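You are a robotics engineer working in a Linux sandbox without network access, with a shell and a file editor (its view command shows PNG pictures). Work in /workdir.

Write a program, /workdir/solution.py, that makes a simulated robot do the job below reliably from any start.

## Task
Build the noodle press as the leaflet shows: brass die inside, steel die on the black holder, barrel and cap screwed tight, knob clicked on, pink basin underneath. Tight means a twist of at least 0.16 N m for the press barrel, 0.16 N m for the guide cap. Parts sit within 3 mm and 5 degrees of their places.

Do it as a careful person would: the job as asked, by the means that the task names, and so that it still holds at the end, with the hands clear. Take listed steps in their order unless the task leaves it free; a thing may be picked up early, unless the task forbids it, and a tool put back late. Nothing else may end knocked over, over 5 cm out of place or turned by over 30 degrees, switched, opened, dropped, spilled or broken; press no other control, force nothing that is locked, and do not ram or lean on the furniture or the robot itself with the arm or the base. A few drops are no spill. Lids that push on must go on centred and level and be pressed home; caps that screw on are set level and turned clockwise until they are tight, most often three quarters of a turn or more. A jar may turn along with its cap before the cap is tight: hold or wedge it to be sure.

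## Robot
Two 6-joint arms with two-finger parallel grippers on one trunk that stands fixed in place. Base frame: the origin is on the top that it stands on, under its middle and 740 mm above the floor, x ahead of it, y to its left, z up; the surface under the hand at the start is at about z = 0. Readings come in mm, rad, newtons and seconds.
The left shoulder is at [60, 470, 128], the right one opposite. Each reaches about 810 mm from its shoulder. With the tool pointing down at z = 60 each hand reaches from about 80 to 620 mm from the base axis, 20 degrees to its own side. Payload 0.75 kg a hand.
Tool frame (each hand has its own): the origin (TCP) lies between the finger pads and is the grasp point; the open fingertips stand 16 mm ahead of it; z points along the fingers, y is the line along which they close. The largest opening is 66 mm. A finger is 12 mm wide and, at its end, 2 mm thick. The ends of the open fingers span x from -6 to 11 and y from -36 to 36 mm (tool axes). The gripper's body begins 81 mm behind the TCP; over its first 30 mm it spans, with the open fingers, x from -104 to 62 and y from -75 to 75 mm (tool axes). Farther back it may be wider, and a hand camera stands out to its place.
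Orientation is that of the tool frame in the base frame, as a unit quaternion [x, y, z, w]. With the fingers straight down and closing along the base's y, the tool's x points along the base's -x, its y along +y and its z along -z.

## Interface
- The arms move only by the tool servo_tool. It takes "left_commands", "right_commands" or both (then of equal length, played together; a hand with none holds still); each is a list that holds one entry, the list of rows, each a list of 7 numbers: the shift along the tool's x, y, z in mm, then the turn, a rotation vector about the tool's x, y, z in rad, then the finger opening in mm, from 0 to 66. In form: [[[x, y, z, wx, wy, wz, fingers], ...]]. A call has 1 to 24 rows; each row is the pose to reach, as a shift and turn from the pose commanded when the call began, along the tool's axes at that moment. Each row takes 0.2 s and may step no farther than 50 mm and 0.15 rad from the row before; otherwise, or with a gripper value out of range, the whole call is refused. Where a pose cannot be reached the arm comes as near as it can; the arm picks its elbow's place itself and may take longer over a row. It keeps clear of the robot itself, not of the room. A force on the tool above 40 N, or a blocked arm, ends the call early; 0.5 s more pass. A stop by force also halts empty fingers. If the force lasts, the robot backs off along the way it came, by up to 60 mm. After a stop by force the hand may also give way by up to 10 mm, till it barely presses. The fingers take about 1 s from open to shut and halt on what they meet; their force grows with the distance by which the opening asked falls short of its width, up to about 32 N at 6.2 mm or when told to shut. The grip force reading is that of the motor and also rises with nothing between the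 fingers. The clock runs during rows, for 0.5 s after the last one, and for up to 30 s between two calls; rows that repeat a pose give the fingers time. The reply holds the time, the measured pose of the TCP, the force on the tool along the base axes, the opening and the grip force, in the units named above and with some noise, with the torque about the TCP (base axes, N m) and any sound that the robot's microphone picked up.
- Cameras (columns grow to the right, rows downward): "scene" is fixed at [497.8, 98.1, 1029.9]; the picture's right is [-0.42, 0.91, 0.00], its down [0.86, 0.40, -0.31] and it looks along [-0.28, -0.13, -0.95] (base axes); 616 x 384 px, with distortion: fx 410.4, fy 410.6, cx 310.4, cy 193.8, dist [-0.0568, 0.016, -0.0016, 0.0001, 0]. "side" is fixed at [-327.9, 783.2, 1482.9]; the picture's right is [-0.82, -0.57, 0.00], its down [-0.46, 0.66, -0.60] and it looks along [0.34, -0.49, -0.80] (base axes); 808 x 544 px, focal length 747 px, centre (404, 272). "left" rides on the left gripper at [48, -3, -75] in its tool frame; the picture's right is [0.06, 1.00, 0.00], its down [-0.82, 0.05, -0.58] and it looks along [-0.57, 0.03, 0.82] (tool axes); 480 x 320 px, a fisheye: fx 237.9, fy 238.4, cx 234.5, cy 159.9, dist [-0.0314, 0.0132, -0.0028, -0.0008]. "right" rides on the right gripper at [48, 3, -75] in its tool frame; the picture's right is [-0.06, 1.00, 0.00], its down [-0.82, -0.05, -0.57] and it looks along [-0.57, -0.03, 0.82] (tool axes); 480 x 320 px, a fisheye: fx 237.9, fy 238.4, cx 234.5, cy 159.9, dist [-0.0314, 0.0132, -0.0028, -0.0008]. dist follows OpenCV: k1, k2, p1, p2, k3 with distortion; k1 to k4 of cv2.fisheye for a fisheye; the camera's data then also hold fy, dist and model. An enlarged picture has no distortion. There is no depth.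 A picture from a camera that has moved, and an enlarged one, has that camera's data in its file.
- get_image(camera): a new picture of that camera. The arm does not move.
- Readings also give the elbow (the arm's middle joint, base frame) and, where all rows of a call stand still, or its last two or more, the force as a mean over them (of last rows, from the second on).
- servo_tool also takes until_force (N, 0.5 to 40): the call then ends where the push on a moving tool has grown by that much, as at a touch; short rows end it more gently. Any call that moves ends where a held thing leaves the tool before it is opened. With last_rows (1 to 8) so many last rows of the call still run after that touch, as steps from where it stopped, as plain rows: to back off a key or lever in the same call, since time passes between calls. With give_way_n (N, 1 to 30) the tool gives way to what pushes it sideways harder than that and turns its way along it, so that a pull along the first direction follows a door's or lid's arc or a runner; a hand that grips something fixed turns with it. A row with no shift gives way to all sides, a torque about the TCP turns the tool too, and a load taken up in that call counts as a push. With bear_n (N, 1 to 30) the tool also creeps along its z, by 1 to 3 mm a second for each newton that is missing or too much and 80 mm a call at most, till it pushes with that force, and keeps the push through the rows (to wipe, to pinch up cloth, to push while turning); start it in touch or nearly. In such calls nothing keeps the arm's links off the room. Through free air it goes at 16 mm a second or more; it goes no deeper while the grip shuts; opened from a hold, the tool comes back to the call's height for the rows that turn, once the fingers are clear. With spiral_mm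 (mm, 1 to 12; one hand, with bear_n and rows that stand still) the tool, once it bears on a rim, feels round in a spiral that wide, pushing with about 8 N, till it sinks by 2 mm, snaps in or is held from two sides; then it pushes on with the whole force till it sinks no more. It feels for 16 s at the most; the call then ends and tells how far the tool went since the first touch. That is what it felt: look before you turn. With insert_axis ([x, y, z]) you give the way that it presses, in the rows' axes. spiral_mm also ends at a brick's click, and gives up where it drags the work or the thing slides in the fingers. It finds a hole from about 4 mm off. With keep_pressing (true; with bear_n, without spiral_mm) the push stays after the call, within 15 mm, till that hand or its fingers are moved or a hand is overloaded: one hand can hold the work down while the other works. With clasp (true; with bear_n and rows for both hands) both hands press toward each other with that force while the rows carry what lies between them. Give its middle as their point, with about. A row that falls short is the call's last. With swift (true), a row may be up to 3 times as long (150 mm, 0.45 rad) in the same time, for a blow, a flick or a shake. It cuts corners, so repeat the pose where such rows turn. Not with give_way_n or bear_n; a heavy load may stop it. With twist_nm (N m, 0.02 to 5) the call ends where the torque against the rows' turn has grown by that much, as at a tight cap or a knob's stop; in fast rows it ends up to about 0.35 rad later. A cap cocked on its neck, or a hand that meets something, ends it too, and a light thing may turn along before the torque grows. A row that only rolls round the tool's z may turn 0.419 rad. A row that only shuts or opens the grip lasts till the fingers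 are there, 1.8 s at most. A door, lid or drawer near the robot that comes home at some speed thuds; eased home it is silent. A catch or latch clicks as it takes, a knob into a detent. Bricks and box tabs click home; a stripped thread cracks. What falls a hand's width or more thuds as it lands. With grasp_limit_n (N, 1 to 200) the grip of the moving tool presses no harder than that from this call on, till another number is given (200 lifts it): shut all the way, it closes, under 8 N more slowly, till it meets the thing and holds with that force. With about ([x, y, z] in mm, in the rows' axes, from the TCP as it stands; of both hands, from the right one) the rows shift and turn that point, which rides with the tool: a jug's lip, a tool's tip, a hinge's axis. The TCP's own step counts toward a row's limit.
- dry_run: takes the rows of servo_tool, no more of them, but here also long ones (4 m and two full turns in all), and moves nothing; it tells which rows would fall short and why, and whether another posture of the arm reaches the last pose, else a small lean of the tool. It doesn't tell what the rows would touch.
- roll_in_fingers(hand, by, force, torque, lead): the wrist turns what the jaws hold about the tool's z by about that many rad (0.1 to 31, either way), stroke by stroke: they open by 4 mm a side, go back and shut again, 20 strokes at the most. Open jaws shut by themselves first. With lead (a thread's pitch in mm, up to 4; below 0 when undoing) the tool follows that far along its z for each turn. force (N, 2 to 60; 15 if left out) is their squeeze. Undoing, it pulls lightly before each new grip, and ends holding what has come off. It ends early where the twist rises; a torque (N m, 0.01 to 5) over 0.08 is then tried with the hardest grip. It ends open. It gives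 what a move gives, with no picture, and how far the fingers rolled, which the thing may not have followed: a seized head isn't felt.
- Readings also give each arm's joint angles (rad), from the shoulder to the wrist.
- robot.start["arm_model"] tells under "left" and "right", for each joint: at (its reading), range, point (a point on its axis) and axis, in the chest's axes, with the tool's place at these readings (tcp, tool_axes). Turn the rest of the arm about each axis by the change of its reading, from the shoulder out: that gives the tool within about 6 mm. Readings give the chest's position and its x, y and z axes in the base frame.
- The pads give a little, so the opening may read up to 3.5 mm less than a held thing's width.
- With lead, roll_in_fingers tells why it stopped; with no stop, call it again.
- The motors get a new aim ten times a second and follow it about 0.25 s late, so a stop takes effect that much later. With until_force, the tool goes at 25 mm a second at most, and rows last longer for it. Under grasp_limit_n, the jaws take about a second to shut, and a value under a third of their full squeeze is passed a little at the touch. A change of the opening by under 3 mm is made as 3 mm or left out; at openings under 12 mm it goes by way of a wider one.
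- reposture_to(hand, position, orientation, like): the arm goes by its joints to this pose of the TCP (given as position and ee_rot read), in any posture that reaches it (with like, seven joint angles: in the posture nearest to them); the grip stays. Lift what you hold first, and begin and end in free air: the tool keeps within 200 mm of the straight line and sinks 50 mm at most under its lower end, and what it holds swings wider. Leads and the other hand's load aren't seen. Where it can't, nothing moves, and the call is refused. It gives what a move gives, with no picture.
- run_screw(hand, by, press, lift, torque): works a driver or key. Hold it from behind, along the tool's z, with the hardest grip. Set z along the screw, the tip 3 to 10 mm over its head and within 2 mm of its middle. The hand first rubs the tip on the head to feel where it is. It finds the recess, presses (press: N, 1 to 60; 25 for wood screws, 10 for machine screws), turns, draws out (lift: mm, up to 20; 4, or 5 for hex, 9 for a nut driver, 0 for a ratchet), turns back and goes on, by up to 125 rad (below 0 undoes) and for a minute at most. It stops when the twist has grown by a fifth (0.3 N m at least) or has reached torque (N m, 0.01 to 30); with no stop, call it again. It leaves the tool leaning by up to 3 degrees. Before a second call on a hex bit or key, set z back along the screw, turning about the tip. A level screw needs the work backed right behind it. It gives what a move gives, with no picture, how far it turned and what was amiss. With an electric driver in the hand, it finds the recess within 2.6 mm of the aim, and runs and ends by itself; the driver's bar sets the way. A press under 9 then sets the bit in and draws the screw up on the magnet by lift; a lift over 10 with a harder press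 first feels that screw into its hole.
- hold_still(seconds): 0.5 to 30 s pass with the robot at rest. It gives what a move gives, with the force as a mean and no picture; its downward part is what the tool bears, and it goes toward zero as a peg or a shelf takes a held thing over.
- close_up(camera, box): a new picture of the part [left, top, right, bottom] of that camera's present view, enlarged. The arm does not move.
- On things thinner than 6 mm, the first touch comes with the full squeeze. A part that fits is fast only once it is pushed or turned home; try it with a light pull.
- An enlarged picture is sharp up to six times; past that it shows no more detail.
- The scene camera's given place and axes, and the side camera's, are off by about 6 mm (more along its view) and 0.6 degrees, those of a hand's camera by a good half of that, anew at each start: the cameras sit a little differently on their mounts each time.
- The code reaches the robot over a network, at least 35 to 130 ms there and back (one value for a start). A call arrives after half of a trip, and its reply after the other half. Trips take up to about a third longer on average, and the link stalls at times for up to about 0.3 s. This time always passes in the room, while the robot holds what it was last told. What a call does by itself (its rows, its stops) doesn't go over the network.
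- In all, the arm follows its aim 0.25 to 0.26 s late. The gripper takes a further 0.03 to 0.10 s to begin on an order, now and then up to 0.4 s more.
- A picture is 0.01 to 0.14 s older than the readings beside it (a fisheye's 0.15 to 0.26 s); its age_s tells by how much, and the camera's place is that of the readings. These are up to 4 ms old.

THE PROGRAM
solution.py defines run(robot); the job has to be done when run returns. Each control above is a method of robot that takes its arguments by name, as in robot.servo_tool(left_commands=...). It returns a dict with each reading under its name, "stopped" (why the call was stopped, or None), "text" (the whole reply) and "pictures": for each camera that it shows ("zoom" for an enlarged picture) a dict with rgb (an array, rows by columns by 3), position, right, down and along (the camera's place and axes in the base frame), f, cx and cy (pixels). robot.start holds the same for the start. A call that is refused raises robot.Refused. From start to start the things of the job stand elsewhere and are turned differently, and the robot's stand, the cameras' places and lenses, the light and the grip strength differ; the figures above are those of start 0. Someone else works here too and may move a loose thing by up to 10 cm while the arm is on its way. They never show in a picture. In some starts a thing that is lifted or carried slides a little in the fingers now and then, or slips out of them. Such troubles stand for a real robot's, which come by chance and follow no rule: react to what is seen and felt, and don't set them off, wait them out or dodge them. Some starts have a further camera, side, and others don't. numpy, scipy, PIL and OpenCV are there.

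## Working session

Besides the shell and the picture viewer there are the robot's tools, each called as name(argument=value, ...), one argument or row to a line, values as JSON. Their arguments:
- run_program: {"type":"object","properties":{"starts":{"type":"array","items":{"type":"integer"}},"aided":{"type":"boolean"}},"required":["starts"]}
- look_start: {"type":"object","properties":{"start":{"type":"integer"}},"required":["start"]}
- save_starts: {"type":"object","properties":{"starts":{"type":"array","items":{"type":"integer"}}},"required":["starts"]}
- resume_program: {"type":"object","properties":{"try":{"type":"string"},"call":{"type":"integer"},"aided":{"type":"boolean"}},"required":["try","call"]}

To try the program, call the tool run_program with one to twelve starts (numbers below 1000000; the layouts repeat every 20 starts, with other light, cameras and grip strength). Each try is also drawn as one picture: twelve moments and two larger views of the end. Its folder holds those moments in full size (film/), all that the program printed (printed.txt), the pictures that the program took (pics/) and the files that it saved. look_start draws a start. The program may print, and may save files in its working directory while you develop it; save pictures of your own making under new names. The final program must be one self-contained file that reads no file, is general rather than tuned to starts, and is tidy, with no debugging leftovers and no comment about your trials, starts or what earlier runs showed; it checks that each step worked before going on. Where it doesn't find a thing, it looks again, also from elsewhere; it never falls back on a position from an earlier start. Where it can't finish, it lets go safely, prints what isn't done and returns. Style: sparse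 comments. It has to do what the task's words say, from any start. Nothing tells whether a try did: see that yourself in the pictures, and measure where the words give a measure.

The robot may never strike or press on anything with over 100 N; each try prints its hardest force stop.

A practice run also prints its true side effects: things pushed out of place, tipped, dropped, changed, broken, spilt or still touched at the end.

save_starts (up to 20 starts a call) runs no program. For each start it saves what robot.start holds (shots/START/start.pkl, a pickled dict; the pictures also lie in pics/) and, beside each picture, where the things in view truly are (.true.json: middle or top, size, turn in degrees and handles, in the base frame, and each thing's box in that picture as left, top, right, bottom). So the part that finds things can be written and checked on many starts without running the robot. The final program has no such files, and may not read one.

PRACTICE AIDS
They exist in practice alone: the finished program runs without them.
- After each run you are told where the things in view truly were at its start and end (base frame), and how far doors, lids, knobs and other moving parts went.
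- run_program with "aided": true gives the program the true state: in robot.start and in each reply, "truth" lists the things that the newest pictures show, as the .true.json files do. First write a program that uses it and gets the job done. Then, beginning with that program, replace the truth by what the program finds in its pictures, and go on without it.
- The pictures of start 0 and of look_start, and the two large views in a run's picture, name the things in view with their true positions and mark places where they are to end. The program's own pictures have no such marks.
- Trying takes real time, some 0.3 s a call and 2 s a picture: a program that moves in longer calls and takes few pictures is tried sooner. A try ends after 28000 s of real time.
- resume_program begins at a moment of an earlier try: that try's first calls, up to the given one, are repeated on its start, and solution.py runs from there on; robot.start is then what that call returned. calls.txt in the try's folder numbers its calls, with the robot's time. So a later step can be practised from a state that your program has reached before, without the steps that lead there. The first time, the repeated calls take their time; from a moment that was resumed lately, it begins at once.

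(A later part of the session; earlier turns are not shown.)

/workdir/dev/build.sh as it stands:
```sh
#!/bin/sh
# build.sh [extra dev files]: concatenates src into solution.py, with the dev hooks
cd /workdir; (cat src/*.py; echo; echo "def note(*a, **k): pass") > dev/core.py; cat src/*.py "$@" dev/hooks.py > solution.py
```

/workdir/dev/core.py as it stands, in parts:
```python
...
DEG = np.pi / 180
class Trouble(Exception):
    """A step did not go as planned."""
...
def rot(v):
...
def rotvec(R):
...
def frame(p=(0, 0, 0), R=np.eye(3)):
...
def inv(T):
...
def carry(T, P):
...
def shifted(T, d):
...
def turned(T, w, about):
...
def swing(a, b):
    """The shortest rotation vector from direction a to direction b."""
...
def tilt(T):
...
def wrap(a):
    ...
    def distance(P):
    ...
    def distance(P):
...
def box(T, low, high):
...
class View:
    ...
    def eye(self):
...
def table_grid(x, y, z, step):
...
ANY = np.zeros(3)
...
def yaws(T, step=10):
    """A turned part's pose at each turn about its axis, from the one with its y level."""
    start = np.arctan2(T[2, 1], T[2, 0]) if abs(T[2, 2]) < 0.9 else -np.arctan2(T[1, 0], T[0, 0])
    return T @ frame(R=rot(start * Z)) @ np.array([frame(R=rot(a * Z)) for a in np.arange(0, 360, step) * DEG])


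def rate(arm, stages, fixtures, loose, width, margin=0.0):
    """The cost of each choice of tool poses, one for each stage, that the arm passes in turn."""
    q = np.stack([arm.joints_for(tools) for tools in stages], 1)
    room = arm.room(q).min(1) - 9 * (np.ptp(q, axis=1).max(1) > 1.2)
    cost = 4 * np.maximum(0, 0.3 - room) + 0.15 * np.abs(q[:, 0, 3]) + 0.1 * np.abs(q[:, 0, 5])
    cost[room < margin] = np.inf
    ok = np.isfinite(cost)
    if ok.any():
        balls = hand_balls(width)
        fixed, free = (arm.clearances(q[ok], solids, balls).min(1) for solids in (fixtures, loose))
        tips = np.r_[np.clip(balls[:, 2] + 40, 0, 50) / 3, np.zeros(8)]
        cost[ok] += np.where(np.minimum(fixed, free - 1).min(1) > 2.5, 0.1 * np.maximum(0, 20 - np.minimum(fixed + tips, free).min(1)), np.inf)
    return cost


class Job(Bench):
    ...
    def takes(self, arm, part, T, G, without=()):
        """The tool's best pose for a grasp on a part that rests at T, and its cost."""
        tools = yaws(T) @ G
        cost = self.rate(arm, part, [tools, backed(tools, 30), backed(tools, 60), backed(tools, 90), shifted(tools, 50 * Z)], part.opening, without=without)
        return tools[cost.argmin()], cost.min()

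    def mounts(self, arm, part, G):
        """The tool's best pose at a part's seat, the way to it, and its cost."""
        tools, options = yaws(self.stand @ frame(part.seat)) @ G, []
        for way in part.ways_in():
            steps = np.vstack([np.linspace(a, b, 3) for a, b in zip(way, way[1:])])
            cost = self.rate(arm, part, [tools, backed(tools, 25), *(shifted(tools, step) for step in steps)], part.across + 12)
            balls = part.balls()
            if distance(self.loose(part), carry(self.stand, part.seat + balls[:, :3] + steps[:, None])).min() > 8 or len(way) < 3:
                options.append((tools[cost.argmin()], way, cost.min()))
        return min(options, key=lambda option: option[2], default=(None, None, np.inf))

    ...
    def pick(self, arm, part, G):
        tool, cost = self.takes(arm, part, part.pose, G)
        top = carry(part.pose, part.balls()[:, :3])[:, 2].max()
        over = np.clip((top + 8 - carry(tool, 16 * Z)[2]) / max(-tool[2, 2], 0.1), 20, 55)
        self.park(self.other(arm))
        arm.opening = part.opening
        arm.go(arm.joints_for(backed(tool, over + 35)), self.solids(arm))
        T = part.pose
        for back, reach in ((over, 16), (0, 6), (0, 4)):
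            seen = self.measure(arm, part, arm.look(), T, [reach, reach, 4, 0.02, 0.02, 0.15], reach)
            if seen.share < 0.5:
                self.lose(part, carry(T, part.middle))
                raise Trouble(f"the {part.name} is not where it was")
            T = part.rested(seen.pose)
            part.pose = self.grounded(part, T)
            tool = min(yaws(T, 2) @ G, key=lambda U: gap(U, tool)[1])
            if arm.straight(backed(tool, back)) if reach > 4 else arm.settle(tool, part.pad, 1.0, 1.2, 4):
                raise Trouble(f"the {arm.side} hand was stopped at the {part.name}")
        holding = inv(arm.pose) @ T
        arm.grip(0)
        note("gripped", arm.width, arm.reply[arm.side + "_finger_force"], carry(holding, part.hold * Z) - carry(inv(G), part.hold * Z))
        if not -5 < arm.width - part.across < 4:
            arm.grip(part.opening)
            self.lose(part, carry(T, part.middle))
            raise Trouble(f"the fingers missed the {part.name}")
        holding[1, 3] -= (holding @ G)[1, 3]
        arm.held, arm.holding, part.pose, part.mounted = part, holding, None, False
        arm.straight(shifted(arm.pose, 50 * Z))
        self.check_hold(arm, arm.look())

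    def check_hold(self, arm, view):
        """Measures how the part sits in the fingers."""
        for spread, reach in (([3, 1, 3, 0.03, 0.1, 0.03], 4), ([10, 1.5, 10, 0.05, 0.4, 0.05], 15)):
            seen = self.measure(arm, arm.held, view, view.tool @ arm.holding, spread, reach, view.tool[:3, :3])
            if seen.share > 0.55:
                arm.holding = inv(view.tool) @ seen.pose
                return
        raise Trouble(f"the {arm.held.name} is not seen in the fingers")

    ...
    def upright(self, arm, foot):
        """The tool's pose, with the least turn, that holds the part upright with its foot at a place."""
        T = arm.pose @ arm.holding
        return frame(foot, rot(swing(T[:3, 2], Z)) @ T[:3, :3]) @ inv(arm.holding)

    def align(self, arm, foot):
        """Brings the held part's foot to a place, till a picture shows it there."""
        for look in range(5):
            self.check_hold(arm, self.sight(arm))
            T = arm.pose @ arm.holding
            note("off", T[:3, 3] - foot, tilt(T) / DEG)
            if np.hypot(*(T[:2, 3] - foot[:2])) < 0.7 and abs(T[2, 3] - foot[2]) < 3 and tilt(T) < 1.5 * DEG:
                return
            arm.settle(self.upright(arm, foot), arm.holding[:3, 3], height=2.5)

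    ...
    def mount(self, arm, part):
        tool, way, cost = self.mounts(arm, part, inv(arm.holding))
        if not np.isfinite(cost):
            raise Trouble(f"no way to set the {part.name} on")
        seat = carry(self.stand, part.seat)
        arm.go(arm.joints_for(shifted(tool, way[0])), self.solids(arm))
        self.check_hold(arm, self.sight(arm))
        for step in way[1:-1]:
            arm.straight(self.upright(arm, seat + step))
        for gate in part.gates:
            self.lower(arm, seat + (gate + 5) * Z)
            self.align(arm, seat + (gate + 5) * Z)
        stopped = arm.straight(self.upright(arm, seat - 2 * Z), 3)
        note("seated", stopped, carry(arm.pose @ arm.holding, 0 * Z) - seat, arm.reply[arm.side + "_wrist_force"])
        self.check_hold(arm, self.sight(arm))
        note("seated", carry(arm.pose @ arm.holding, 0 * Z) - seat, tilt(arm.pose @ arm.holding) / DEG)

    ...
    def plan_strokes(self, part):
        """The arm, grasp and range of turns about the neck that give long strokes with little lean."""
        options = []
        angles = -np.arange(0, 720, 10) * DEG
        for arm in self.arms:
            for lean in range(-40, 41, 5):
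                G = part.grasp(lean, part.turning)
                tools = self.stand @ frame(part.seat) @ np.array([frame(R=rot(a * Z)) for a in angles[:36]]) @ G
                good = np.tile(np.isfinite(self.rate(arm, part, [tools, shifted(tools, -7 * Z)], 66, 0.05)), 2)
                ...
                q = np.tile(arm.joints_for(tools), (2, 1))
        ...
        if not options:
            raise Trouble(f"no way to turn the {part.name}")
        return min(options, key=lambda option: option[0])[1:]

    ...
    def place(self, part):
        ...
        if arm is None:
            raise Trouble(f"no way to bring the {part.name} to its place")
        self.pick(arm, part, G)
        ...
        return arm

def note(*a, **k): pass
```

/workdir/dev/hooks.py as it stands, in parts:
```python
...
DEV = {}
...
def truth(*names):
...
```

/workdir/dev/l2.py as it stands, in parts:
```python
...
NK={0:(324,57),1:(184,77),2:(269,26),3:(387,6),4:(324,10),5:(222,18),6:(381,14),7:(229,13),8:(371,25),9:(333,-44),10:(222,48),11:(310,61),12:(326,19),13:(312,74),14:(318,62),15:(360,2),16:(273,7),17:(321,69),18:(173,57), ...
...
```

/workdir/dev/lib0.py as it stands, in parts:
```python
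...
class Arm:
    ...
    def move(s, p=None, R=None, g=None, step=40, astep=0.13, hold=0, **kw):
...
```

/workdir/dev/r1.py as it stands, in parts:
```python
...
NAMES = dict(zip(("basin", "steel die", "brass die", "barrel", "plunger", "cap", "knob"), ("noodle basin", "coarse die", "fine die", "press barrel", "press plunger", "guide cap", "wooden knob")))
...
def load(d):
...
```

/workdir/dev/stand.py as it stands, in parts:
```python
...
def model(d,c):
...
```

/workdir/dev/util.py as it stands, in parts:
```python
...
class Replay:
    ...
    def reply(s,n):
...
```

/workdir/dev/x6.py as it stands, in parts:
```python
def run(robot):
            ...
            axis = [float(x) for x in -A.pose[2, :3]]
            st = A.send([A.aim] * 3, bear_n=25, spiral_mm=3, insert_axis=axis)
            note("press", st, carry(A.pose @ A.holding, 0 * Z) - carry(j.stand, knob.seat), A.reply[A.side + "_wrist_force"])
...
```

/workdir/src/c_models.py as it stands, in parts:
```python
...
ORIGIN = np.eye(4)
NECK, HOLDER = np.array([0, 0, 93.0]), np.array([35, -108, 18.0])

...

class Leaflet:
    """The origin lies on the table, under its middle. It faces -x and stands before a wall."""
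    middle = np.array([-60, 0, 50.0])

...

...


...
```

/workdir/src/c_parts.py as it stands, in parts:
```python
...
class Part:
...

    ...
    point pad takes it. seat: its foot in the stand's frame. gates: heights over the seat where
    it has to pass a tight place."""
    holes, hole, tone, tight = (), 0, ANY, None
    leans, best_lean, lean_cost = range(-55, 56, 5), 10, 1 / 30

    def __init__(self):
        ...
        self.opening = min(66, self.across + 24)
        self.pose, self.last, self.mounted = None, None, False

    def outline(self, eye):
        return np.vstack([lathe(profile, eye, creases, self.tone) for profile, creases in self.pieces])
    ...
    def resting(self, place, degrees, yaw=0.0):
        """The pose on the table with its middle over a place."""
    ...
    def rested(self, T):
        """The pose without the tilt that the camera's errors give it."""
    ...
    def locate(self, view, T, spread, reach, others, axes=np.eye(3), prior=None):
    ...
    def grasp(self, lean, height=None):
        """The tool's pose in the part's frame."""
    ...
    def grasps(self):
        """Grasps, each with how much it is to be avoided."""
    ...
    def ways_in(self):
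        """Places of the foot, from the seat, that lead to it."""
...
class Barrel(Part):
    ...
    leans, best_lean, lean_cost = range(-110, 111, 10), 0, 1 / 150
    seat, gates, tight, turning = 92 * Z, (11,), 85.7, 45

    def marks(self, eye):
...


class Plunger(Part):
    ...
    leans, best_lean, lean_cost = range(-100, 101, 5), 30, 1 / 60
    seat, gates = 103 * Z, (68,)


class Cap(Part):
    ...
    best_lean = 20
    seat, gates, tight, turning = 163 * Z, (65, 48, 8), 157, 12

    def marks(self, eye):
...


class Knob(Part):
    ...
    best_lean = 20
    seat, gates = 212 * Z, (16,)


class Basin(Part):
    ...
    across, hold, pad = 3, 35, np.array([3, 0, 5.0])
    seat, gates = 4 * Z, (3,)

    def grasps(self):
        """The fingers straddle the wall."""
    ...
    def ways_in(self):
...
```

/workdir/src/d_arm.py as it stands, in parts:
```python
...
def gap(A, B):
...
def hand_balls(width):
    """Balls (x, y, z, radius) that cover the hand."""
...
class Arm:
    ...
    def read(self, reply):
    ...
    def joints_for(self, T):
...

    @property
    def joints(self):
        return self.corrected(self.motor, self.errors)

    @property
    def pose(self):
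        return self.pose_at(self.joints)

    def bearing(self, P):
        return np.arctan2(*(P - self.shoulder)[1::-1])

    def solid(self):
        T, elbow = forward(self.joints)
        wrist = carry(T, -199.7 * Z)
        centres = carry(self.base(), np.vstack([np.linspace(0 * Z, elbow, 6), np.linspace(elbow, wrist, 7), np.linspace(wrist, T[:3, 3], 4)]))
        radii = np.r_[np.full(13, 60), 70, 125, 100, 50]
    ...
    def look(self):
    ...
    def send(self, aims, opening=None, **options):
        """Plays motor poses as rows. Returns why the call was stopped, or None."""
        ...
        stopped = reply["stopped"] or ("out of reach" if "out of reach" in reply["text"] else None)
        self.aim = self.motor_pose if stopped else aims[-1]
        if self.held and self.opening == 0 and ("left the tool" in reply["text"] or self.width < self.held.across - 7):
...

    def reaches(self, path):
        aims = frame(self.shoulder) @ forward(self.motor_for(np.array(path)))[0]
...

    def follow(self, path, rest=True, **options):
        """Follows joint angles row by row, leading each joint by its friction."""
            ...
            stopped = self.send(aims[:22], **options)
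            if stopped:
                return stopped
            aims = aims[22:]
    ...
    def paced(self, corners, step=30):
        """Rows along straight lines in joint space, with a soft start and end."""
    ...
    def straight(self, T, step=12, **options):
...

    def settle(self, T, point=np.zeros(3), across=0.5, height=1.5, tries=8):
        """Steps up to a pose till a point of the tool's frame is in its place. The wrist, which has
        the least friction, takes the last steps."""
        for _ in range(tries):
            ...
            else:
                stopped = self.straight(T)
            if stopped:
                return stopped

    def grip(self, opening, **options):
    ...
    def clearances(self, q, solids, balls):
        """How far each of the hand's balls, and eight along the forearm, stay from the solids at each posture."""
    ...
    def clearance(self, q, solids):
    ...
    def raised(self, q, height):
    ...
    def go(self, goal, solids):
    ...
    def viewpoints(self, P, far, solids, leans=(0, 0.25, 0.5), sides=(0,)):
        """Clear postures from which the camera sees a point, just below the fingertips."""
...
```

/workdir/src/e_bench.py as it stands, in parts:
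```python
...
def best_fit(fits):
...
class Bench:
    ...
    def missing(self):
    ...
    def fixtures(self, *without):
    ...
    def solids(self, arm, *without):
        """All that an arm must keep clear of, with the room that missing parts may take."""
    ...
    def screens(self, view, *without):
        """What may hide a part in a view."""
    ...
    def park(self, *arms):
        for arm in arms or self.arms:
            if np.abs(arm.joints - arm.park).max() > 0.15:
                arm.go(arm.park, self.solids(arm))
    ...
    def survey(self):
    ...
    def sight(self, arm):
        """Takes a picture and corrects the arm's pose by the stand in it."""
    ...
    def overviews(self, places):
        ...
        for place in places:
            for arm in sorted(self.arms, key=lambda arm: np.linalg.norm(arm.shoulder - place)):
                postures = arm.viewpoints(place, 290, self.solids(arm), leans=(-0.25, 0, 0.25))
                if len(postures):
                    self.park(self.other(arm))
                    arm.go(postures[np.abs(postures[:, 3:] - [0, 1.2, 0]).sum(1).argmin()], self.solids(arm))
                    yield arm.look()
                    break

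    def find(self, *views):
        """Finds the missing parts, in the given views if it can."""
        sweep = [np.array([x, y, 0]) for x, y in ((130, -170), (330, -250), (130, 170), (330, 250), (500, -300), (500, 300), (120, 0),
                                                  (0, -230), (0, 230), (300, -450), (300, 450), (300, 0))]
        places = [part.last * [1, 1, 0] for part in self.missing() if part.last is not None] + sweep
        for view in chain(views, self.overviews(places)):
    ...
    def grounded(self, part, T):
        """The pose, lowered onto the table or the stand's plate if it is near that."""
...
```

```bash
cd /workdir && cat > src/f_job.py <<'EOF'


# ---------------------------------------------------------------- handling

def backed(T, d):
    return T @ frame(-d * Z)


def spun(T, angles):
    """A pose at each of some turns about its own z."""
    return T @ np.array([frame(R=rot(a * Z)) for a in angles])


def yaws(T, step=10):
    """A turned part's pose at each turn about its axis, from the one with its y level."""
    start = np.arctan2(T[2, 1], T[2, 0]) if abs(T[2, 2]) < 0.9 else -np.arctan2(T[1, 0], T[0, 0])
    return spun(T, start + np.arange(0, 360, step) * DEG)


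class Handling(Bench):
    """Taking parts up and putting them down."""

    def rate(self, arm, part, stages, width, spare=1.0, without=()):
        """The cost of each choice of tool poses, one for each stage, that the arm passes in turn."""
        q = np.stack([arm.joints_for(tools) for tools in stages], 1)
        room = arm.room(q).min(1) - 9 * (np.ptp(q, axis=1).max(1) > 1.2)
        cost = 4 * np.maximum(0, 0.3 - room) + 0.15 * np.abs(q[:, 0, 3]) + 0.1 * np.abs(q[:, 0, 5])
        cost[(room < 0.04 * spare - 0.04) | (backed(stages[0], 100)[:, 2, 3] < 45)] = np.inf
        ok = np.isfinite(cost)
        if ok.any():
            balls = hand_balls(width)
            fixed, loose = (arm.clearances(q[ok], solids, balls).min(1) for solids in (self.fixtures(part), self.loose(part, *without)))
            tips = np.r_[np.clip(balls[:, 2] + 40, 0, 50) / 3, np.zeros(8)]
            crowding = 0.1 * np.maximum(0, 20 - np.minimum(fixed + tips, loose).min(1))
            cost[ok] += np.where(np.minimum(fixed, loose - 1.5).min(1) > 2.5 * spare, crowding, np.inf)
        return cost

    def rate_grasps(self, arm, part, tools, **options):
        stages = [tools, backed(tools, 30), backed(tools, 60), backed(tools, 85), shifted(tools, 50 * Z)]
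        return self.rate(arm, part, stages, part.opening, **options)

    def takes(self, arm, part, T, G, **options):
        """The tool's best pose for a grasp on a part that rests at T, and its cost."""
        tools = yaws(T) @ G
        cost = self.rate_grasps(arm, part, tools, **options)
        return tools[cost.argmin()], cost.min()

    def measure(self, arm, part, view, T, spread, reach, axes=np.eye(3)):
        zoom, others = arm.zoom(view, carry(T, part.middle), part.size + reach), self.screens(view, part)
        seen = part.locate(zoom, T, spread, reach, others, axes)
        note("measure", part.name, seen.share, carry(seen.pose, part.middle) - carry(T, part.middle), swing(T[:3, 2], seen.pose[:3, 2]) / DEG, show=(zoom, part, seen.pose, others))
        return seen

    def lose(self, part, T):
        part.pose, part.last, part.mounted = None, carry(T, part.middle), False
        raise Trouble(f"the {part.name} is not where it should be")

    def review(self, arm, view, part):
        """Looks whether the loose things round a part are where they were."""
        for other in self.parts:
            if other is not part and other.pose is not None and not other.mounted and gap(other.pose, part.pose)[0] < 170:
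                exposed = other.exposed(view, other.pose, self.screens(view, other))
                if exposed > 0.6:
                    seen = self.measure(arm, other, view, other.pose, [15, 15, 2, 0.02, 0.02, 0.15], 20)
                    if seen.share > 0.55:
                        other.pose = self.grounded(other, other.rested(seen.pose))
                    elif exposed > 0.95 and seen.share < 0.35:
                        self.lose(other, other.pose)

    def pick(self, arm, part, G):
        tool, T = self.takes(arm, part, part.pose, G)[0], part.pose
        top = carry(T, part.balls()[:, :3])[:, 2].max()
        over = np.clip((top + 8 - carry(tool, 16 * Z)[2]) / max(-tool[2, 2], 0.1), 20, 55)
        self.park(self.other(arm))
        arm.opening = part.opening
        arm.go(arm.joints_for(backed(tool, over + 35)), self.solids(arm))
        for reach in (16, 6, 4):
            view = arm.look()
            seen = self.measure(arm, part, view, T, [reach, reach, 4, 0.02, 0.02, 0.15], reach)
            if seen.share < 0.5:
                self.lose(part, T)
            T = part.rested(seen.pose)
            part.pose = self.grounded(part, T)
            tool = min(yaws(T, 2) @ G, key=lambda U: gap(U, tool)[1])
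            if reach == 16:
                self.review(arm, view, part)
                if np.isinf(self.rate_grasps(arm, part, (part.pose @ inv(T) @ tool)[None], spare=0)[0]):
                    raise Trouble(f"the way to the {part.name} is too tight")
                arm.move(backed(tool, over))
            elif reach == 6:
                arm.move(tool)
        arm.settle(tool, part.pad, 1.5, 1.5, 5)
        holding = inv(arm.pose) @ T
        arm.grip(0)
        note("gripped", arm.width, arm.reply[arm.side + "_finger_force"], carry(holding, part.hold * Z) - carry(inv(G), part.hold * Z))
        if not part.fills(arm.width):
            arm.grip(part.opening)
            self.lose(part, T)
        holding[1, 3] -= (holding @ G)[1, 3]
        arm.held, arm.holding, part.pose, part.mounted = part, holding, None, False
        arm.move(shifted(arm.pose, 50 * Z))
        self.check_hold(arm, arm.look())

    def check_hold(self, arm, view):
        """Measures how the part sits in the fingers."""
        part, fits = arm.held, []
        for spread, reach in (([3, 2, 3, 0.03, 0.08, 0.03], 4), ([10, 2, 10, 0.05, 0.3, 0.05], 15)):
            fits.append(self.measure(arm, part, view, view.tool @ arm.holding, spread, reach, view.tool[:3, :3]))
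            if fits[-1].share > 0.62:
                break
        if best_fit(fits).share < 0.5:
            raise Trouble(f"the {part.name} is not seen in the fingers")
        arm.holding = inv(view.tool) @ best_fit(fits).pose

    def release(self, arm):
        part = arm.held
        arm.follow([arm.joints])
        part.pose, arm.held = arm.pose @ arm.holding, None
        arm.grip(min(66, part.across + 14))
        arm.move(backed(arm.pose, 30))

    def free_places(self, part):
        """A few places with room all round: on either side, and within reach of both arms."""
        P = table_grid((100, 460), (-380, 381), 10, 20).reshape(-1, 3)
        room = distance([*self.fixtures(part)[1:], *self.loose(part), self.model.keep_free(self.stand)], P) - part.size
        places = []
        for wish in ((240, -260), (240, 260), (130, 0), (330, -300), (330, 300), (160, -200), (160, 200)):
            score = np.minimum(room, 60) - 0.15 * np.linalg.norm(P[:, :2] - wish, axis=1) - 999 * (room < 20)
            if score.max() > -500 and all(np.linalg.norm(P[score.argmax()] - place) > 50 for place in places):
                places.append(P[score.argmax()])
        return places

    def rests(self, part):
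        """Poses in which a part may be put down, upright ones first."""
        return [part.resting(place, degrees, yaw * DEG) for degrees in sorted(part.tilts) if degrees < 180
                for place in self.free_places(part) for yaw in range(0, 360 if degrees else 1, 45)]

    def put_down(self, arm, rests):
        part = arm.held
        for T in rests:
            tool, cost = self.takes(arm, part, T, inv(arm.holding), spare=0)
            if np.isfinite(cost):
                break
        else:
            raise Trouble(f"no place to put the {part.name} down")
        self.park(self.other(arm))
        arm.go(arm.joints_for(shifted(tool, 50 * Z)), self.solids(arm))
        arm.move(shifted(tool, 8 * Z))
        arm.bear(2, 10)
        self.release(arm)
        part.pose = self.grounded(part, part.pose)


# ---------------------------------------------------------------- the job

class Job(Handling):

    def mounts(self, arm, part, G, **options):
        """The tool's best pose at a part's seat, the way to it, and its cost."""
        tools, choices = yaws(self.stand @ frame(part.seat)) @ G, [(None, None, np.inf)]
        for way in part.ways_in():
            steps = np.vstack([np.linspace(a, b, 3)[:2] for a, b in zip(way, way[1:])])
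            if distance(self.loose(part), carry(self.stand, part.seat + part.balls()[:, :3] + steps[:, None])).min() > 8:
                cost = self.rate(arm, part, [tools, backed(tools, 25), *(shifted(tools, step) for step in steps)], part.across + 12, **options)
                choices.append((tools[cost.argmin()], way, cost.min()))
        return min(choices, key=lambda choice: choice[2])

    def holds(self, part, without=()):
        """The arms and grasps with which a part can be set on its seat, the best first."""
        rated = [(dislike + self.mounts(arm, part, G)[2], arm, G) for G, dislike in part.grasps() for arm in self.arms]
        return sorted((hold for hold in rated if np.isfinite(hold[0])), key=lambda hold: hold[0])

    def best_hold(self, part, T, holds, **options):
        least, best = np.inf, None
        for cost, arm, G in holds:
            if cost < least:
                cost += self.takes(arm, part, T, G, **options)[1]
                if cost < least:
                    least, best = cost, (arm, G)
        return best

    def shift(self, part, rests):
        """Moves a part to the first of some resting poses that one grasp can bring it to."""
        holds = sorted(((dislike + self.takes(arm, part, part.pose, G)[1], arm, G) for G, dislike in part.grasps() for arm in self.arms), key=lambda hold: hold[0])
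        holds = [hold for hold in holds if np.isfinite(hold[0])]
        for T in rests if holds else ():
            hold = self.best_hold(part, T, holds)
            if hold:
                note("SHIFT", part.name, hold[0].side, T[:3, 3], tilt(T) / DEG)
                self.pick(hold[0], part, hold[1])
                self.put_down(hold[0], [T, *self.rests(part)])
                return True
        return False

    def fetch(self, part):
        """Takes a part up in a way that can set it on; moves it or its neighbours first if need be."""
        for _ in range(5):
            holds = self.holds(part)
            hold = self.best_hold(part, part.pose, holds)
            if hold:
                note("PLAN", part.name, hold[0].side, 180 - tilt(hold[1]) / DEG, len(holds))
                self.pick(hold[0], part, hold[1])
                return hold[0]
            handy = (T for T in self.rests(part) if self.best_hold(part, T, holds[:12]))
            righter = (T for T in self.rests(part) if tilt(T) < tilt(part.pose) - 0.5)
            if self.shift(part, chain(handy, righter)):
                continue
            crowded = part.pose if holds else self.stand @ frame(part.seat)
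            neighbours = sorted((other for other in self.parts if other is not part and not other.mounted), key=lambda other: gap(other.pose, crowded)[0])
            if not any(self.shift(other, [T for T in self.rests(other) if gap(T, crowded)[0] > 170]) for other in neighbours[:3]):
                break
        raise Trouble(f"no way to bring the {part.name} to its place")

    # --- setting on

    def upright(self, arm, foot):
        """The tool's pose, with the least turn, that holds the part upright with its foot at a place."""
        T = arm.pose @ arm.holding
        return frame(foot, rot(swing(T[:3, 2], Z)) @ T[:3, :3]) @ inv(arm.holding)

    def align(self, arm, foot):
        """Brings the held part's foot to a place, till a picture shows it there."""
        for _ in range(4):
            self.check_hold(arm, self.sight(arm))
            note("off", arm.foot - foot, tilt(arm.pose @ arm.holding) / DEG)
            if np.hypot(*(arm.foot - foot)[:2]) < 1.1 and abs(arm.foot[2] - foot[2]) < 3.5 and tilt(arm.pose @ arm.holding) < 1.8 * DEG:
                break
            arm.settle(self.upright(arm, foot), arm.holding[:3, 3], 0.9, 3)

    def lower(self, arm, foot):
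        """Lowers the held part in short steps, and feels for the way where it is caught."""
        while arm.foot[2] > foot[2] + 4:
            start = arm.foot[2]
            arm.settle(self.upright(arm, np.r_[foot[:2], max(foot[2], start - 16)]), arm.holding[:3, 3], 1.8, 4, 2)
            if arm.foot[2] > start - 1:
                if arm.foot[2] < foot[2] + 7:
                    return
                arm.bear(6, 3, spiral_mm=4)
                note("FELT", start, arm.foot)
                if arm.foot[2] > start - 3:
                    raise Trouble(f"the {arm.held.name} is caught on its way down")

    def mount(self, arm, part):
        tool, way, cost = self.mounts(arm, part, inv(arm.holding), spare=0)
        if np.isinf(cost):
            raise Trouble(f"no way to set the {part.name} on")
        seat = carry(self.stand, part.seat)
        arm.go(arm.joints_for(shifted(tool, way[0])), self.solids(arm))
        self.check_hold(arm, self.sight(arm))
        for step in way[1:-1]:
            arm.move(self.upright(arm, seat + step))
        for gate in part.gates:
            self.lower(arm, seat + (gate + 5) * Z)
            self.align(arm, seat + (gate + 5) * Z)
        self.lower(arm, seat + 14 * Z)
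        arm.move(self.upright(arm, seat), 3)
        for options in ({}, {"spiral_mm": 4}):
            arm.bear(3, 5, **options)
            self.check_hold(arm, self.sight(arm))
            note("seated", arm.foot - seat, tilt(arm.pose @ arm.holding) / DEG, arm.reply[arm.side + "_wrist_force"])
            if arm.foot[2] < seat[2] + part.slack:
                return
        raise Trouble(f"the {part.name} doesn't go down on its seat")

    def inspect(self, arm, part):
        """Looks whether a part sits in its place."""
        seat = self.stand @ frame(part.seat)
        seen = self.measure(arm, part, self.sight(arm), part.pose, [4, 4, 3, 0.04, 0.04, 0.04], 7)
        if seen.share < 0.5:
            self.look_from_afar(arm, carry(seat, part.middle))
            seen = self.measure(arm, part, self.sight(arm), part.pose, [4, 4, 3, 0.04, 0.04, 0.04], 7)
        if seen.share < 0.5:
            self.lose(part, part.pose)
        off = carry(seen.pose, part.hold * Z) - carry(seat, part.hold * Z)
        note("inspect", part.name, off, tilt(seen.pose) / DEG)
        part.pose, part.mounted = part.rested(seen.pose), np.hypot(*off[:2]) < part.play and off[2] < part.slack and tilt(seen.pose) < 3.5 * DEG
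        if not part.mounted:
            raise Trouble(f"the {part.name} doesn't sit right")

    # --- fastening

    def plan_strokes(self, part):
        """The arm, grasp and range of turns about the neck that give long strokes with little lean."""
        choices, angles = [], -np.arange(0, 720, 10) * DEG
        for arm in self.arms:
            for lean in range(-40, 41, 5):
                G = part.grasp(lean, part.turning)
                tools = spun(self.stand @ frame(part.seat), angles[:36]) @ G
                good = np.tile(np.isfinite(self.rate(arm, part, [tools, shifted(tools, -6 * Z)], 66, spare=2)), 2)
                entry = np.tile(np.isfinite(self.rate(arm, part, [tools, backed(tools, 25)], 66)), 2)
                q = np.tile(arm.joints_for(tools), (2, 1))
                for first in np.flatnonzero(good[:36]):
                    last = first
                    while last < first + 24 and good[last + 1] and np.abs(q[last + 1] - q[last]).max() < 0.5:
                        last += 1
                    if last > first + 3 and entry[(first + last) // 2]:
                        cost = 12 / (last - first) + abs(lean) / 30 - 0.1 * arm.room(q[first:last + 1]).min()
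                        choices.append((cost, arm, G, angles[first], angles[last]))
        if not choices:
            raise Trouble(f"no way to turn the {part.name}")
        return min(choices, key=lambda choice: choice[0])[1:]

    def screw(self, part):
        arm, G, first, last = self.plan_strokes(part)
        note("strokes", arm.side, 180 - tilt(G) / DEG, first / DEG, last / DEG)
        middle = (first + last) / 2

        def tool(angle, sink=0.0):
            depth = min(part.turns * PITCH + sink, part.seat[2] - part.tight)
            return self.stand @ frame(part.seat - depth * Z, rot(angle * Z)) @ G

        def arc(a, b, lead=0.0):
            angles = np.linspace(a, b, int(abs(b - a) / 0.12) + 2)[1:]
            return arm.joints_for(np.array([tool(angle, lead * (a - angle) / (2 * np.pi)) for angle in angles]))

        def reached():
            return middle + wrap(rotvec(inv(self.stand) @ arm.pose @ inv(G))[2] - middle)

        self.park(self.other(arm))
        arm.opening = 66
        arm.go(arm.joints_for(backed(tool(middle), 25)), self.solids(arm))
        self.sight(arm)
        arm.move(tool(middle))
        tight = False
        while not tight and part.turns < 5:
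            arm.follow(arc(reached(), first))
            self.sight(arm)
            arm.settle(tool(first), part.pad, 1.3, 2, 4)
            arm.grip(0)
            if not part.fills(arm.width):
                arm.grip(66)
                self.lose(part, part.pose)
            stopped = arm.follow(arc(first, last, PITCH), rest=False, twist_nm=0.3)
            note("stroke", part.turns, arm.width, reached() / DEG, arm.twist, arm.reply[arm.side + "_wrist_force"], stopped)
            tight = bool(stopped) and self.tighten(arm, carry(arm.aim, inv(G)[:3, 3]))
            part.turns += (first - reached()) / (2 * np.pi)
            if not tight:
                arm.follow([arm.joints])
            arm.grip(66)
        arm.follow(arc(reached(), middle))
        arm.move(backed(arm.pose, 25))
        seen = self.measure(arm, part, self.sight(arm), self.stand @ frame(part.tight * Z), [1.5, 1.5, 4, 0.03, 0.03, 0.01], 6)
        note("screwed", tight, part.turns, seen.pose[2, 3] - part.tight, tilt(seen.pose) / DEG)
        part.pose = seen.pose
        if not tight or seen.pose[2, 3] > part.tight + 3.2:
            part.mounted, part.turns = seen.pose[2, 3] < part.tight + 3.2, 0
            raise Trouble(f"the {part.name} doesn't screw down")
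        part.pose, part.fast = self.stand @ frame(part.tight * Z), True
        self.model.fixed.append(part)

    def tighten(self, arm, axis):
        """Turns on in small steps till the twist is well over that asked for, with the wrist's friction."""
        for _ in range(10):
            arm.send([turned(arm.aim, -0.045 * Z, axis)] * 2)
            note("tighten", arm.twist)
            if arm.twist > 0.45:
                return True
        return False

    def press(self, arm, forces):
        """Pushes down till the knob is heard to snap on, or the hand slides."""
        start = arm.pose[2, 3]
        for force in forces:
            arm.bear(force, 10)
            note("press", force, arm.pose[2, 3] - start, arm.reply[arm.side + "_wrist_force"])
            if "heard" in arm.reply["text"] or arm.pose[2, 3] < start - 8:
                break
        return any(sound in arm.reply["text"] for sound in ("snap", "click"))

    # --- the whole

    def fit_part(self, part):
        if not part.mounted:
            arm = self.fetch(part)
            self.mount(arm, part)
            if isinstance(part, Knob):
                part.fast = self.press(arm, (14, 17, 20))
            self.release(arm)
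            self.inspect(arm, part)
        if part.tight and not part.fast:
            self.screw(part)

    def recover(self):
        """Draws the hands back, finds what is missing and puts down what is held."""
        for arm in self.arms:
            arm.follow([arm.joints])
            if arm.held:
                arm.follow(arm.paced([arm.joints, arm.raised(arm.joints, 10 + max(0, self.height_over(arm) - arm.foot[2]))]))
            elif arm.clearance(arm.joints, self.solids(arm)) < 20:
                arm.straight(backed(arm.pose, 45))
                arm.grip(66)
        if self.missing():
            self.find(*(arm.look() for arm in self.arms if not arm.parked))
        for arm in self.arms:
            if arm.held:
                self.put_down(arm, self.rests(arm.held))

    def height_over(self, arm):
        """The height at which a held part's foot is free of the press."""
        part = arm.held
        near = np.hypot(*(arm.foot - carry(self.stand, part.seat))[:2]) < 25
        return part.seat[2] + part.gates[0] if near else 0

    def complete(self, part):
        for attempt in range(8):
            try:
                if attempt:
                    self.recover()
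                return self.fit_part(part)
            except Trouble as trouble:
                note("TROUBLE", trouble); truth(NAMES[part.name]); print(len(DEV["robot"].log), trouble)
                reason = trouble
        raise reason


def run(robot):
    job = Job(robot)
    try:
        job.survey()
        job.find()
        for part in job.parts:
            job.complete(part)
            note("DONE", part.name); truth(NAMES[part.name])
    except (Trouble, robot.Refused) as trouble:
        print("Stopped:", trouble)
    job.park()
    undone = [part.name for part in job.parts if not part.done]
    print("Not done: " + ", ".join(undone) if undone else "The press is built.")
EOF
python - <<'EOF'
p='/workdir/src/d_arm.py'; s=open(p).read()
s=s.replace('''    def bearing(self, P):''','''    @property
    def foot(self):
        """Where the held part's foot is."""
        return carry(self.pose, self.holding[:3, 3])

    @property
    def twist(self):
        """The torque with which the hand turns clockwise, seen from above."""
        return self.reply[self.side + "_moment"][2]

    @property
    def parked(self):
        return np.abs(self.joints - self.park).max() < 0.15

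    def bearing(self, P):''')
s=s.replace('''    def settle(self, T, point=np.zeros(3), across=0.5, height=1.5, tries=8):
        """Steps up to a pose till a point of the tool's frame is in its place. The wrist, which has
        the least friction, takes the last steps."""''','''    def move(self, T, step=12):
        stopped = self.straight(T, step)
        if stopped:
            raise Trouble(f"the {self.side} arm was stopped: {stopped}")

    def bear(self, force, rows, **options):
        """Creeps down till the hand pushes with a force."""
        return self.send([self.aim] * rows, bear_n=force, insert_axis=[*map(float, -self.pose[2, :3])], **options)

    def settle(self, T, point, across, height, tries=8):
        """Steps up to a pose till a point of the tool's frame is in its place. The wrist takes the last steps."""''')
s=s.replace('''                stopped = self.straight(T)
            if stopped:
                return stopped
''','''                stopped = self.straight(T)
            if stopped:
                raise Trouble(f"the {self.side} arm was stopped: {stopped}")
''')
s=s.replace('''        if stopped:
            raise Trouble(f"the {self.side} arm was stopped on its way: {stopped}")''','''        if stopped:
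            raise Trouble(f"the {self.side} arm was stopped: {stopped}")''')
s=s.replace("self.aim = self.motor_pose if stopped else aims[-1]",'self.aim = self.motor_pose if stopped or "bear_n" in options else aims[-1]')
a=s.index('    def reaches(self'); b=s.index('    def follow(')
s=s[:a]+s[b:]
open(p,'w').write(s)
p='/workdir/src/e_bench.py'; s=open(p).read()
s=s.replace("if np.abs(arm.joints - arm.park).max() > 0.15:","if not arm.parked:")
s=s.replace('''            for arm in sorted(self.arms, key=lambda arm: np.linalg.norm(arm.shoulder - place)):
                postures = arm.viewpoints(place, 290, self.solids(arm), leans=(-0.25, 0, 0.25))
                if len(postures):
                    self.park(self.other(arm))
                    arm.go(postures[np.abs(postures[:, 3:] - [0, 1.2, 0]).sum(1).argmin()], self.solids(arm))
                    yield arm.look()
                    break
''','''            for arm in sorted(self.arms, key=lambda arm: np.linalg.norm(arm.shoulder - place)):
                if not arm.held and self.look_from_afar(arm, place, 290):
                    yield arm.look()
                    break

    def look_from_afar(self, arm, place, far=210):
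        postures = arm.viewpoints(place, far, self.solids(arm), leans=(-0.25, 0, 0.25))
        if len(postures):
            self.park(self.other(arm))
            arm.opening = 66
            arm.go(postures[np.abs(postures[:, 3:] - [0, 1.2, 0]).sum(1).argmin()], self.solids(arm))
        return len(postures) > 0
''')
open(p,'w').write(s)
p='/workdir/src/c_models.py'; s=open(p).read()
s=s.replace("NECK, HOLDER = np.array([0, 0, 93.0]), np.array([35, -108, 18.0])","NECK, HOLDER, PITCH = np.array([0, 0, 93.0]), np.array([35, -108, 18.0]), 2.0")
s=s.replace('''

class Leaflet:''','''
    def keep_free(self, T):
        """The room in which the basin is brought in."""
        return box(T, (-110, -150, 0), (130, 150, 200))


class Leaflet:''')
open(p,'w').write(s)
p='/workdir/src/c_parts.py'; s=open(p).read()
s=s.replace('''    it has to pass a tight place."""
    holes, hole, tone, tight = (), 0, ANY, None
''','''    it has to pass a tight place. play, slack: how far aside and how high it may seem when seated."""
    holes, hole, tone, tight, fast = (), 0, ANY, None, True
    play, slack = 3.0, 2.5
''')
s=s.replace('''        self.pose, self.last, self.mounted = None, None, False

''','''        self.pose, self.last, self.mounted, self.turns = None, None, False, 0.0

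    @property
    def done(self):
        return self.mounted and self.fast

    def fills(self, width):
        return -5 < width - self.across < 4

''')
s=s.replace("    seat, gates, tight, turning = 92 * Z, (11,), 85.7, 45\n","    seat, gates, slack = 92 * Z, (11,), 4\n    tight, turning, fast = 85.7, 45, False\n")
s=s.replace("    seat, gates = 103 * Z, (68,)\n","    seat, gates, play, slack = 103 * Z, (68,), 6, 12\n")
s=s.replace("    seat, gates, tight, turning = 163 * Z, (65, 48, 8), 157, 12\n","    seat, gates, slack = 163 * Z, (65, 8), 3.5\n    tight, turning, fast = 157, 12, False\n")
s=s.replace("    seat, gates = 212 * Z, (16,)\n","    seat, gates, play, slack, fast = 212 * Z, (16,), 4.5, 5, False\n")
s=s.replace("    seat, gates = 4 * Z, (3,)\n","    seat, gates, play = 4 * Z, (3,), 2.2\n")
open(p,'w').write(s)
EOF
cat > dev/p1.py <<'EOF'
# offline planner check on all layouts
from util import *
from l2 import NK
import time
from multiprocessing import Pool
from r1 import NAMES
NK.update({0:(322,62),1:(171,60),2:(267,10),3:(369,11),4:(318,9),5:(220,10),6:(370,10),7:(220,12),8:(369,9),9:(319,-40),10:(217,60),19:(317,10)})
L=pickle.load(open('dev/layouts.pkl','rb'))
def make(n):
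    class R: start=pickle.load(open(f'shots/{n}/start.pkl','rb'))
    j=Job(R); j.stand=frame((*NK[n],0)); T=L[n]
    j.backdrop=Leaflet().solids(frame(np.array(T['leaflet']['centre'])*[1,1,0],rot((T['leaflet']['yaw']+90)*DEG*Z)),220)
    for p in j.parts:
        t=T[NAMES[p.name]]; p.pose=p.resting(t['centre'],t['tilt'],t['yaw']*DEG)
    for a in j.arms: a.motor=a.park.copy()
    return j
def one(n):
    j=make(n); row=[]; t=time.time()
    for p in j.parts:
        holds=j.holds(p); h=j.best_hold(p,p.pose,holds)
        if h:
            c=[x[0] for x in holds if x[1] is h[0] and x[2] is h[1]][0]
            row.append(f"{h[0].side[0]}{180-tilt(h[1])/DEG:3.0f} {j.takes(h[0],p,p.pose,h[1])[1]:.1f}+{c:.1f}")
        else: row.append(f"NONE {len(holds):3d}   ")
        p.pose=j.stand@frame(p.seat); p.mounted=True
        if p.tight:
            try: a,G,f,l=j.plan_strokes(p); row.append(f"[{a.side[0]}{180-tilt(G)/DEG:2.0f} {(f-l)/DEG:3.0f}]")
            except Trouble: row.append("[NONE]")
            p.pose=j.stand@frame(p.tight*Z); j.model.fixed.append(p)
    return f"{n:2d} "+" | ".join(row)+f" {time.time()-t:.0f}s"
if __name__=='__main__':
    with Pool(2) as P: print("\n".join(P.map(one,[int(a) for a in sys.argv[1:]] or range(20),1)))
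EOF
dev/build.sh; OMP_NUM_THREADS=1 OPENBLAS_NUM_THREADS=1 python dev/p1.py
```

```text
 0 l 17 0.1+1.4 | r 10 0.0+0.1 | r 25 1.1+0.6 | l 80 0.1+0.8 | [l 0 240] | r 50 0.8+0.5 | r 35 0.1+2.1 | [l 0 240] | r 35 0.3+0.7 5s
 1 l 20 0.1+2.0 | r 40 2.5+2.0 | r 30 1.4+1.5 | l 80 0.2+0.8 | [l10 130] | r 70 0.6+1.0 | r 20 0.2+2.5 | [l10 130] | r 20 0.1+1.2 5s
 2 l 17 0.1+1.4 | r 10 0.1+0.1 | r 10 0.0+0.5 | l 80 0.1+0.8 | [l 0 240] | r 30 0.1+0.2 | r 15 0.1+1.7 | [l 0 240] | r 20 0.2+0.4 6s
 3 l 17 0.1+1.4 | r 10 0.1+0.1 | r 10 0.0+0.0 | l 70 0.1+0.8 | [l 5 200] | r 30 0.0+0.0 | r 30 0.3+2.0 | [l10 120] | r 30 0.3+0.3 5s
 4 l 20 0.1+1.9 | r 10 0.0+0.1 | r 40 0.3+1.2 | l 60 0.1+0.7 | [l 0 240] | r 30 0.3+0.1 | r 20 0.1+1.6 | [l 5 240] | r 20 0.2+0.3 5s
 5 l 34 0.2+2.1 | r 25 0.6+0.7 | r 10 0.0+1.4 | l 80 0.0+0.8 | [l 0 240] | r 30 0.2+0.4 | r  5 0.1+1.4 | [l 0 240] | r 20 0.3+0.6 5s
 6 l 17 0.1+1.4 | r 10 0.0+0.1 | r 10 0.2+0.0 | l 50 0.3+0.6 | [l 5 190] | r 45 0.4+0.3 | r 30 0.0+2.0 | [l15 130] | r 30 0.3+0.3 5s
 7 l 20 0.1+1.8 | r 10 0.0+0.2 | r 10 0.0+0.8 | l 50 0.4+0.6 | [l 0 240] | r 30 0.3+0.4 | NONE  45    | [l 0 240] | r 20 0.0+0.6 5s
 8 l 17 0.1+1.4 | r 10 0.0+0.1 | r 10 0.0+0.0 | l 80 0.0+0.9 | [l 5 190] | r 30 0.0+0.0 | r 25 0.1+1.9 | [l15 130] | r 30 0.0+0.3 5s
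 9 l 17 0.1+1.4 | r 10 0.1+0.1 | r 10 0.0+0.0 | l 80 0.3+0.9 | [r 0 240] | r 25 0.0+0.1 | r  5 0.1+1.1 | [r 0 240] | r 45 0.9+0.9 5s
10 l 17 0.1+1.6 | r 10 0.9+0.4 | r 10 0.0+1.0 | l 80 0.2+0.8 | [l 0 240] | r 30 0.1+0.7 | r 35 0.0+2.3 | [l 0 240] | r 20 0.2+1.0 5s
11 l 17 0.1+1.4 | r 25 1.3+0.6 | r 10 0.1+0.5 | l 90 0.3+1.1 | [l 0 240] | r 35 0.2+0.3 | r 30 0.2+2.1 | [l 0 240] | r 35 0.3+0.7 5s
12 l 17 0.1+1.4 | r  5 0.0+0.2 | r 10 0.2+0.2 | l 60 0.2+0.7 | [l 0 240] | r 30 0.1+0.1 | r 25 0.0+1.8 | [l 0 240] | r 25 0.2+0.3 5s
13 l 17 0.1+1.4 | r 10 0.2+0.1 | r 15 0.1+0.6 | l 80 0.1+0.8 | [l 0 240] | l 40 0.4+0.2 | r 35 0.2+2.2 | [l 0 240] | r 35 0.3+0.8 5s
14 l 17 0.1+1.4 | r 10 0.0+0.1 | r 25 0.3+0.7 | l 60 0.0+0.7 | [l 0 240] | r 40 0.3+0.3 | r 30 0.0+2.2 | [l 0 240] | r 35 0.3+0.7 5s
15 l 17 0.1+1.4 | r 10 0.0+0.1 | r 10 0.0+0.0 | l 90 0.0+1.1 | [l 5 180] | r 30 0.1+0.0 | r 25 0.2+1.8 | [l15 130] | r 25 0.2+0.2 5s
16 l 17 0.1+1.4 | r 20 0.6+0.4 | r 10 0.0+0.5 | l 50 0.3+0.6 | [l 0 240] | r 25 0.2+0.3 | r 15 0.1+1.7 | [l 0 240] | r 20 0.2+0.3 5s
17 l 17 0.1+1.4 | r 10 0.0+0.1 | r 15 0.0+0.5 | l 80 0.2+0.8 | [l 0 240] | r 35 0.2+0.4 | r 35 0.1+2.1 | [l 0 240] | r 35 0.3+0.7 5s
18 l 20 0.1+2.0 | r 40 1.4+2.3 | r 35 0.9+1.6 | l 80 0.1+0.8 | [l10 130] | r 35 0.2+0.9 | r 20 0.0+2.5 | [l10 130] | r 40 0.4+1.3 5s
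19 l 17 0.1+1.4 | r 10 0.0+0.1 | r 10 0.0+0.2 | l 90 0.1+1.1 | [l 0 240] | r 30 0.1+0.1 | r 20 0.1+1.6 | [l 0 200] | r 20 0.2+0.3 5s
```

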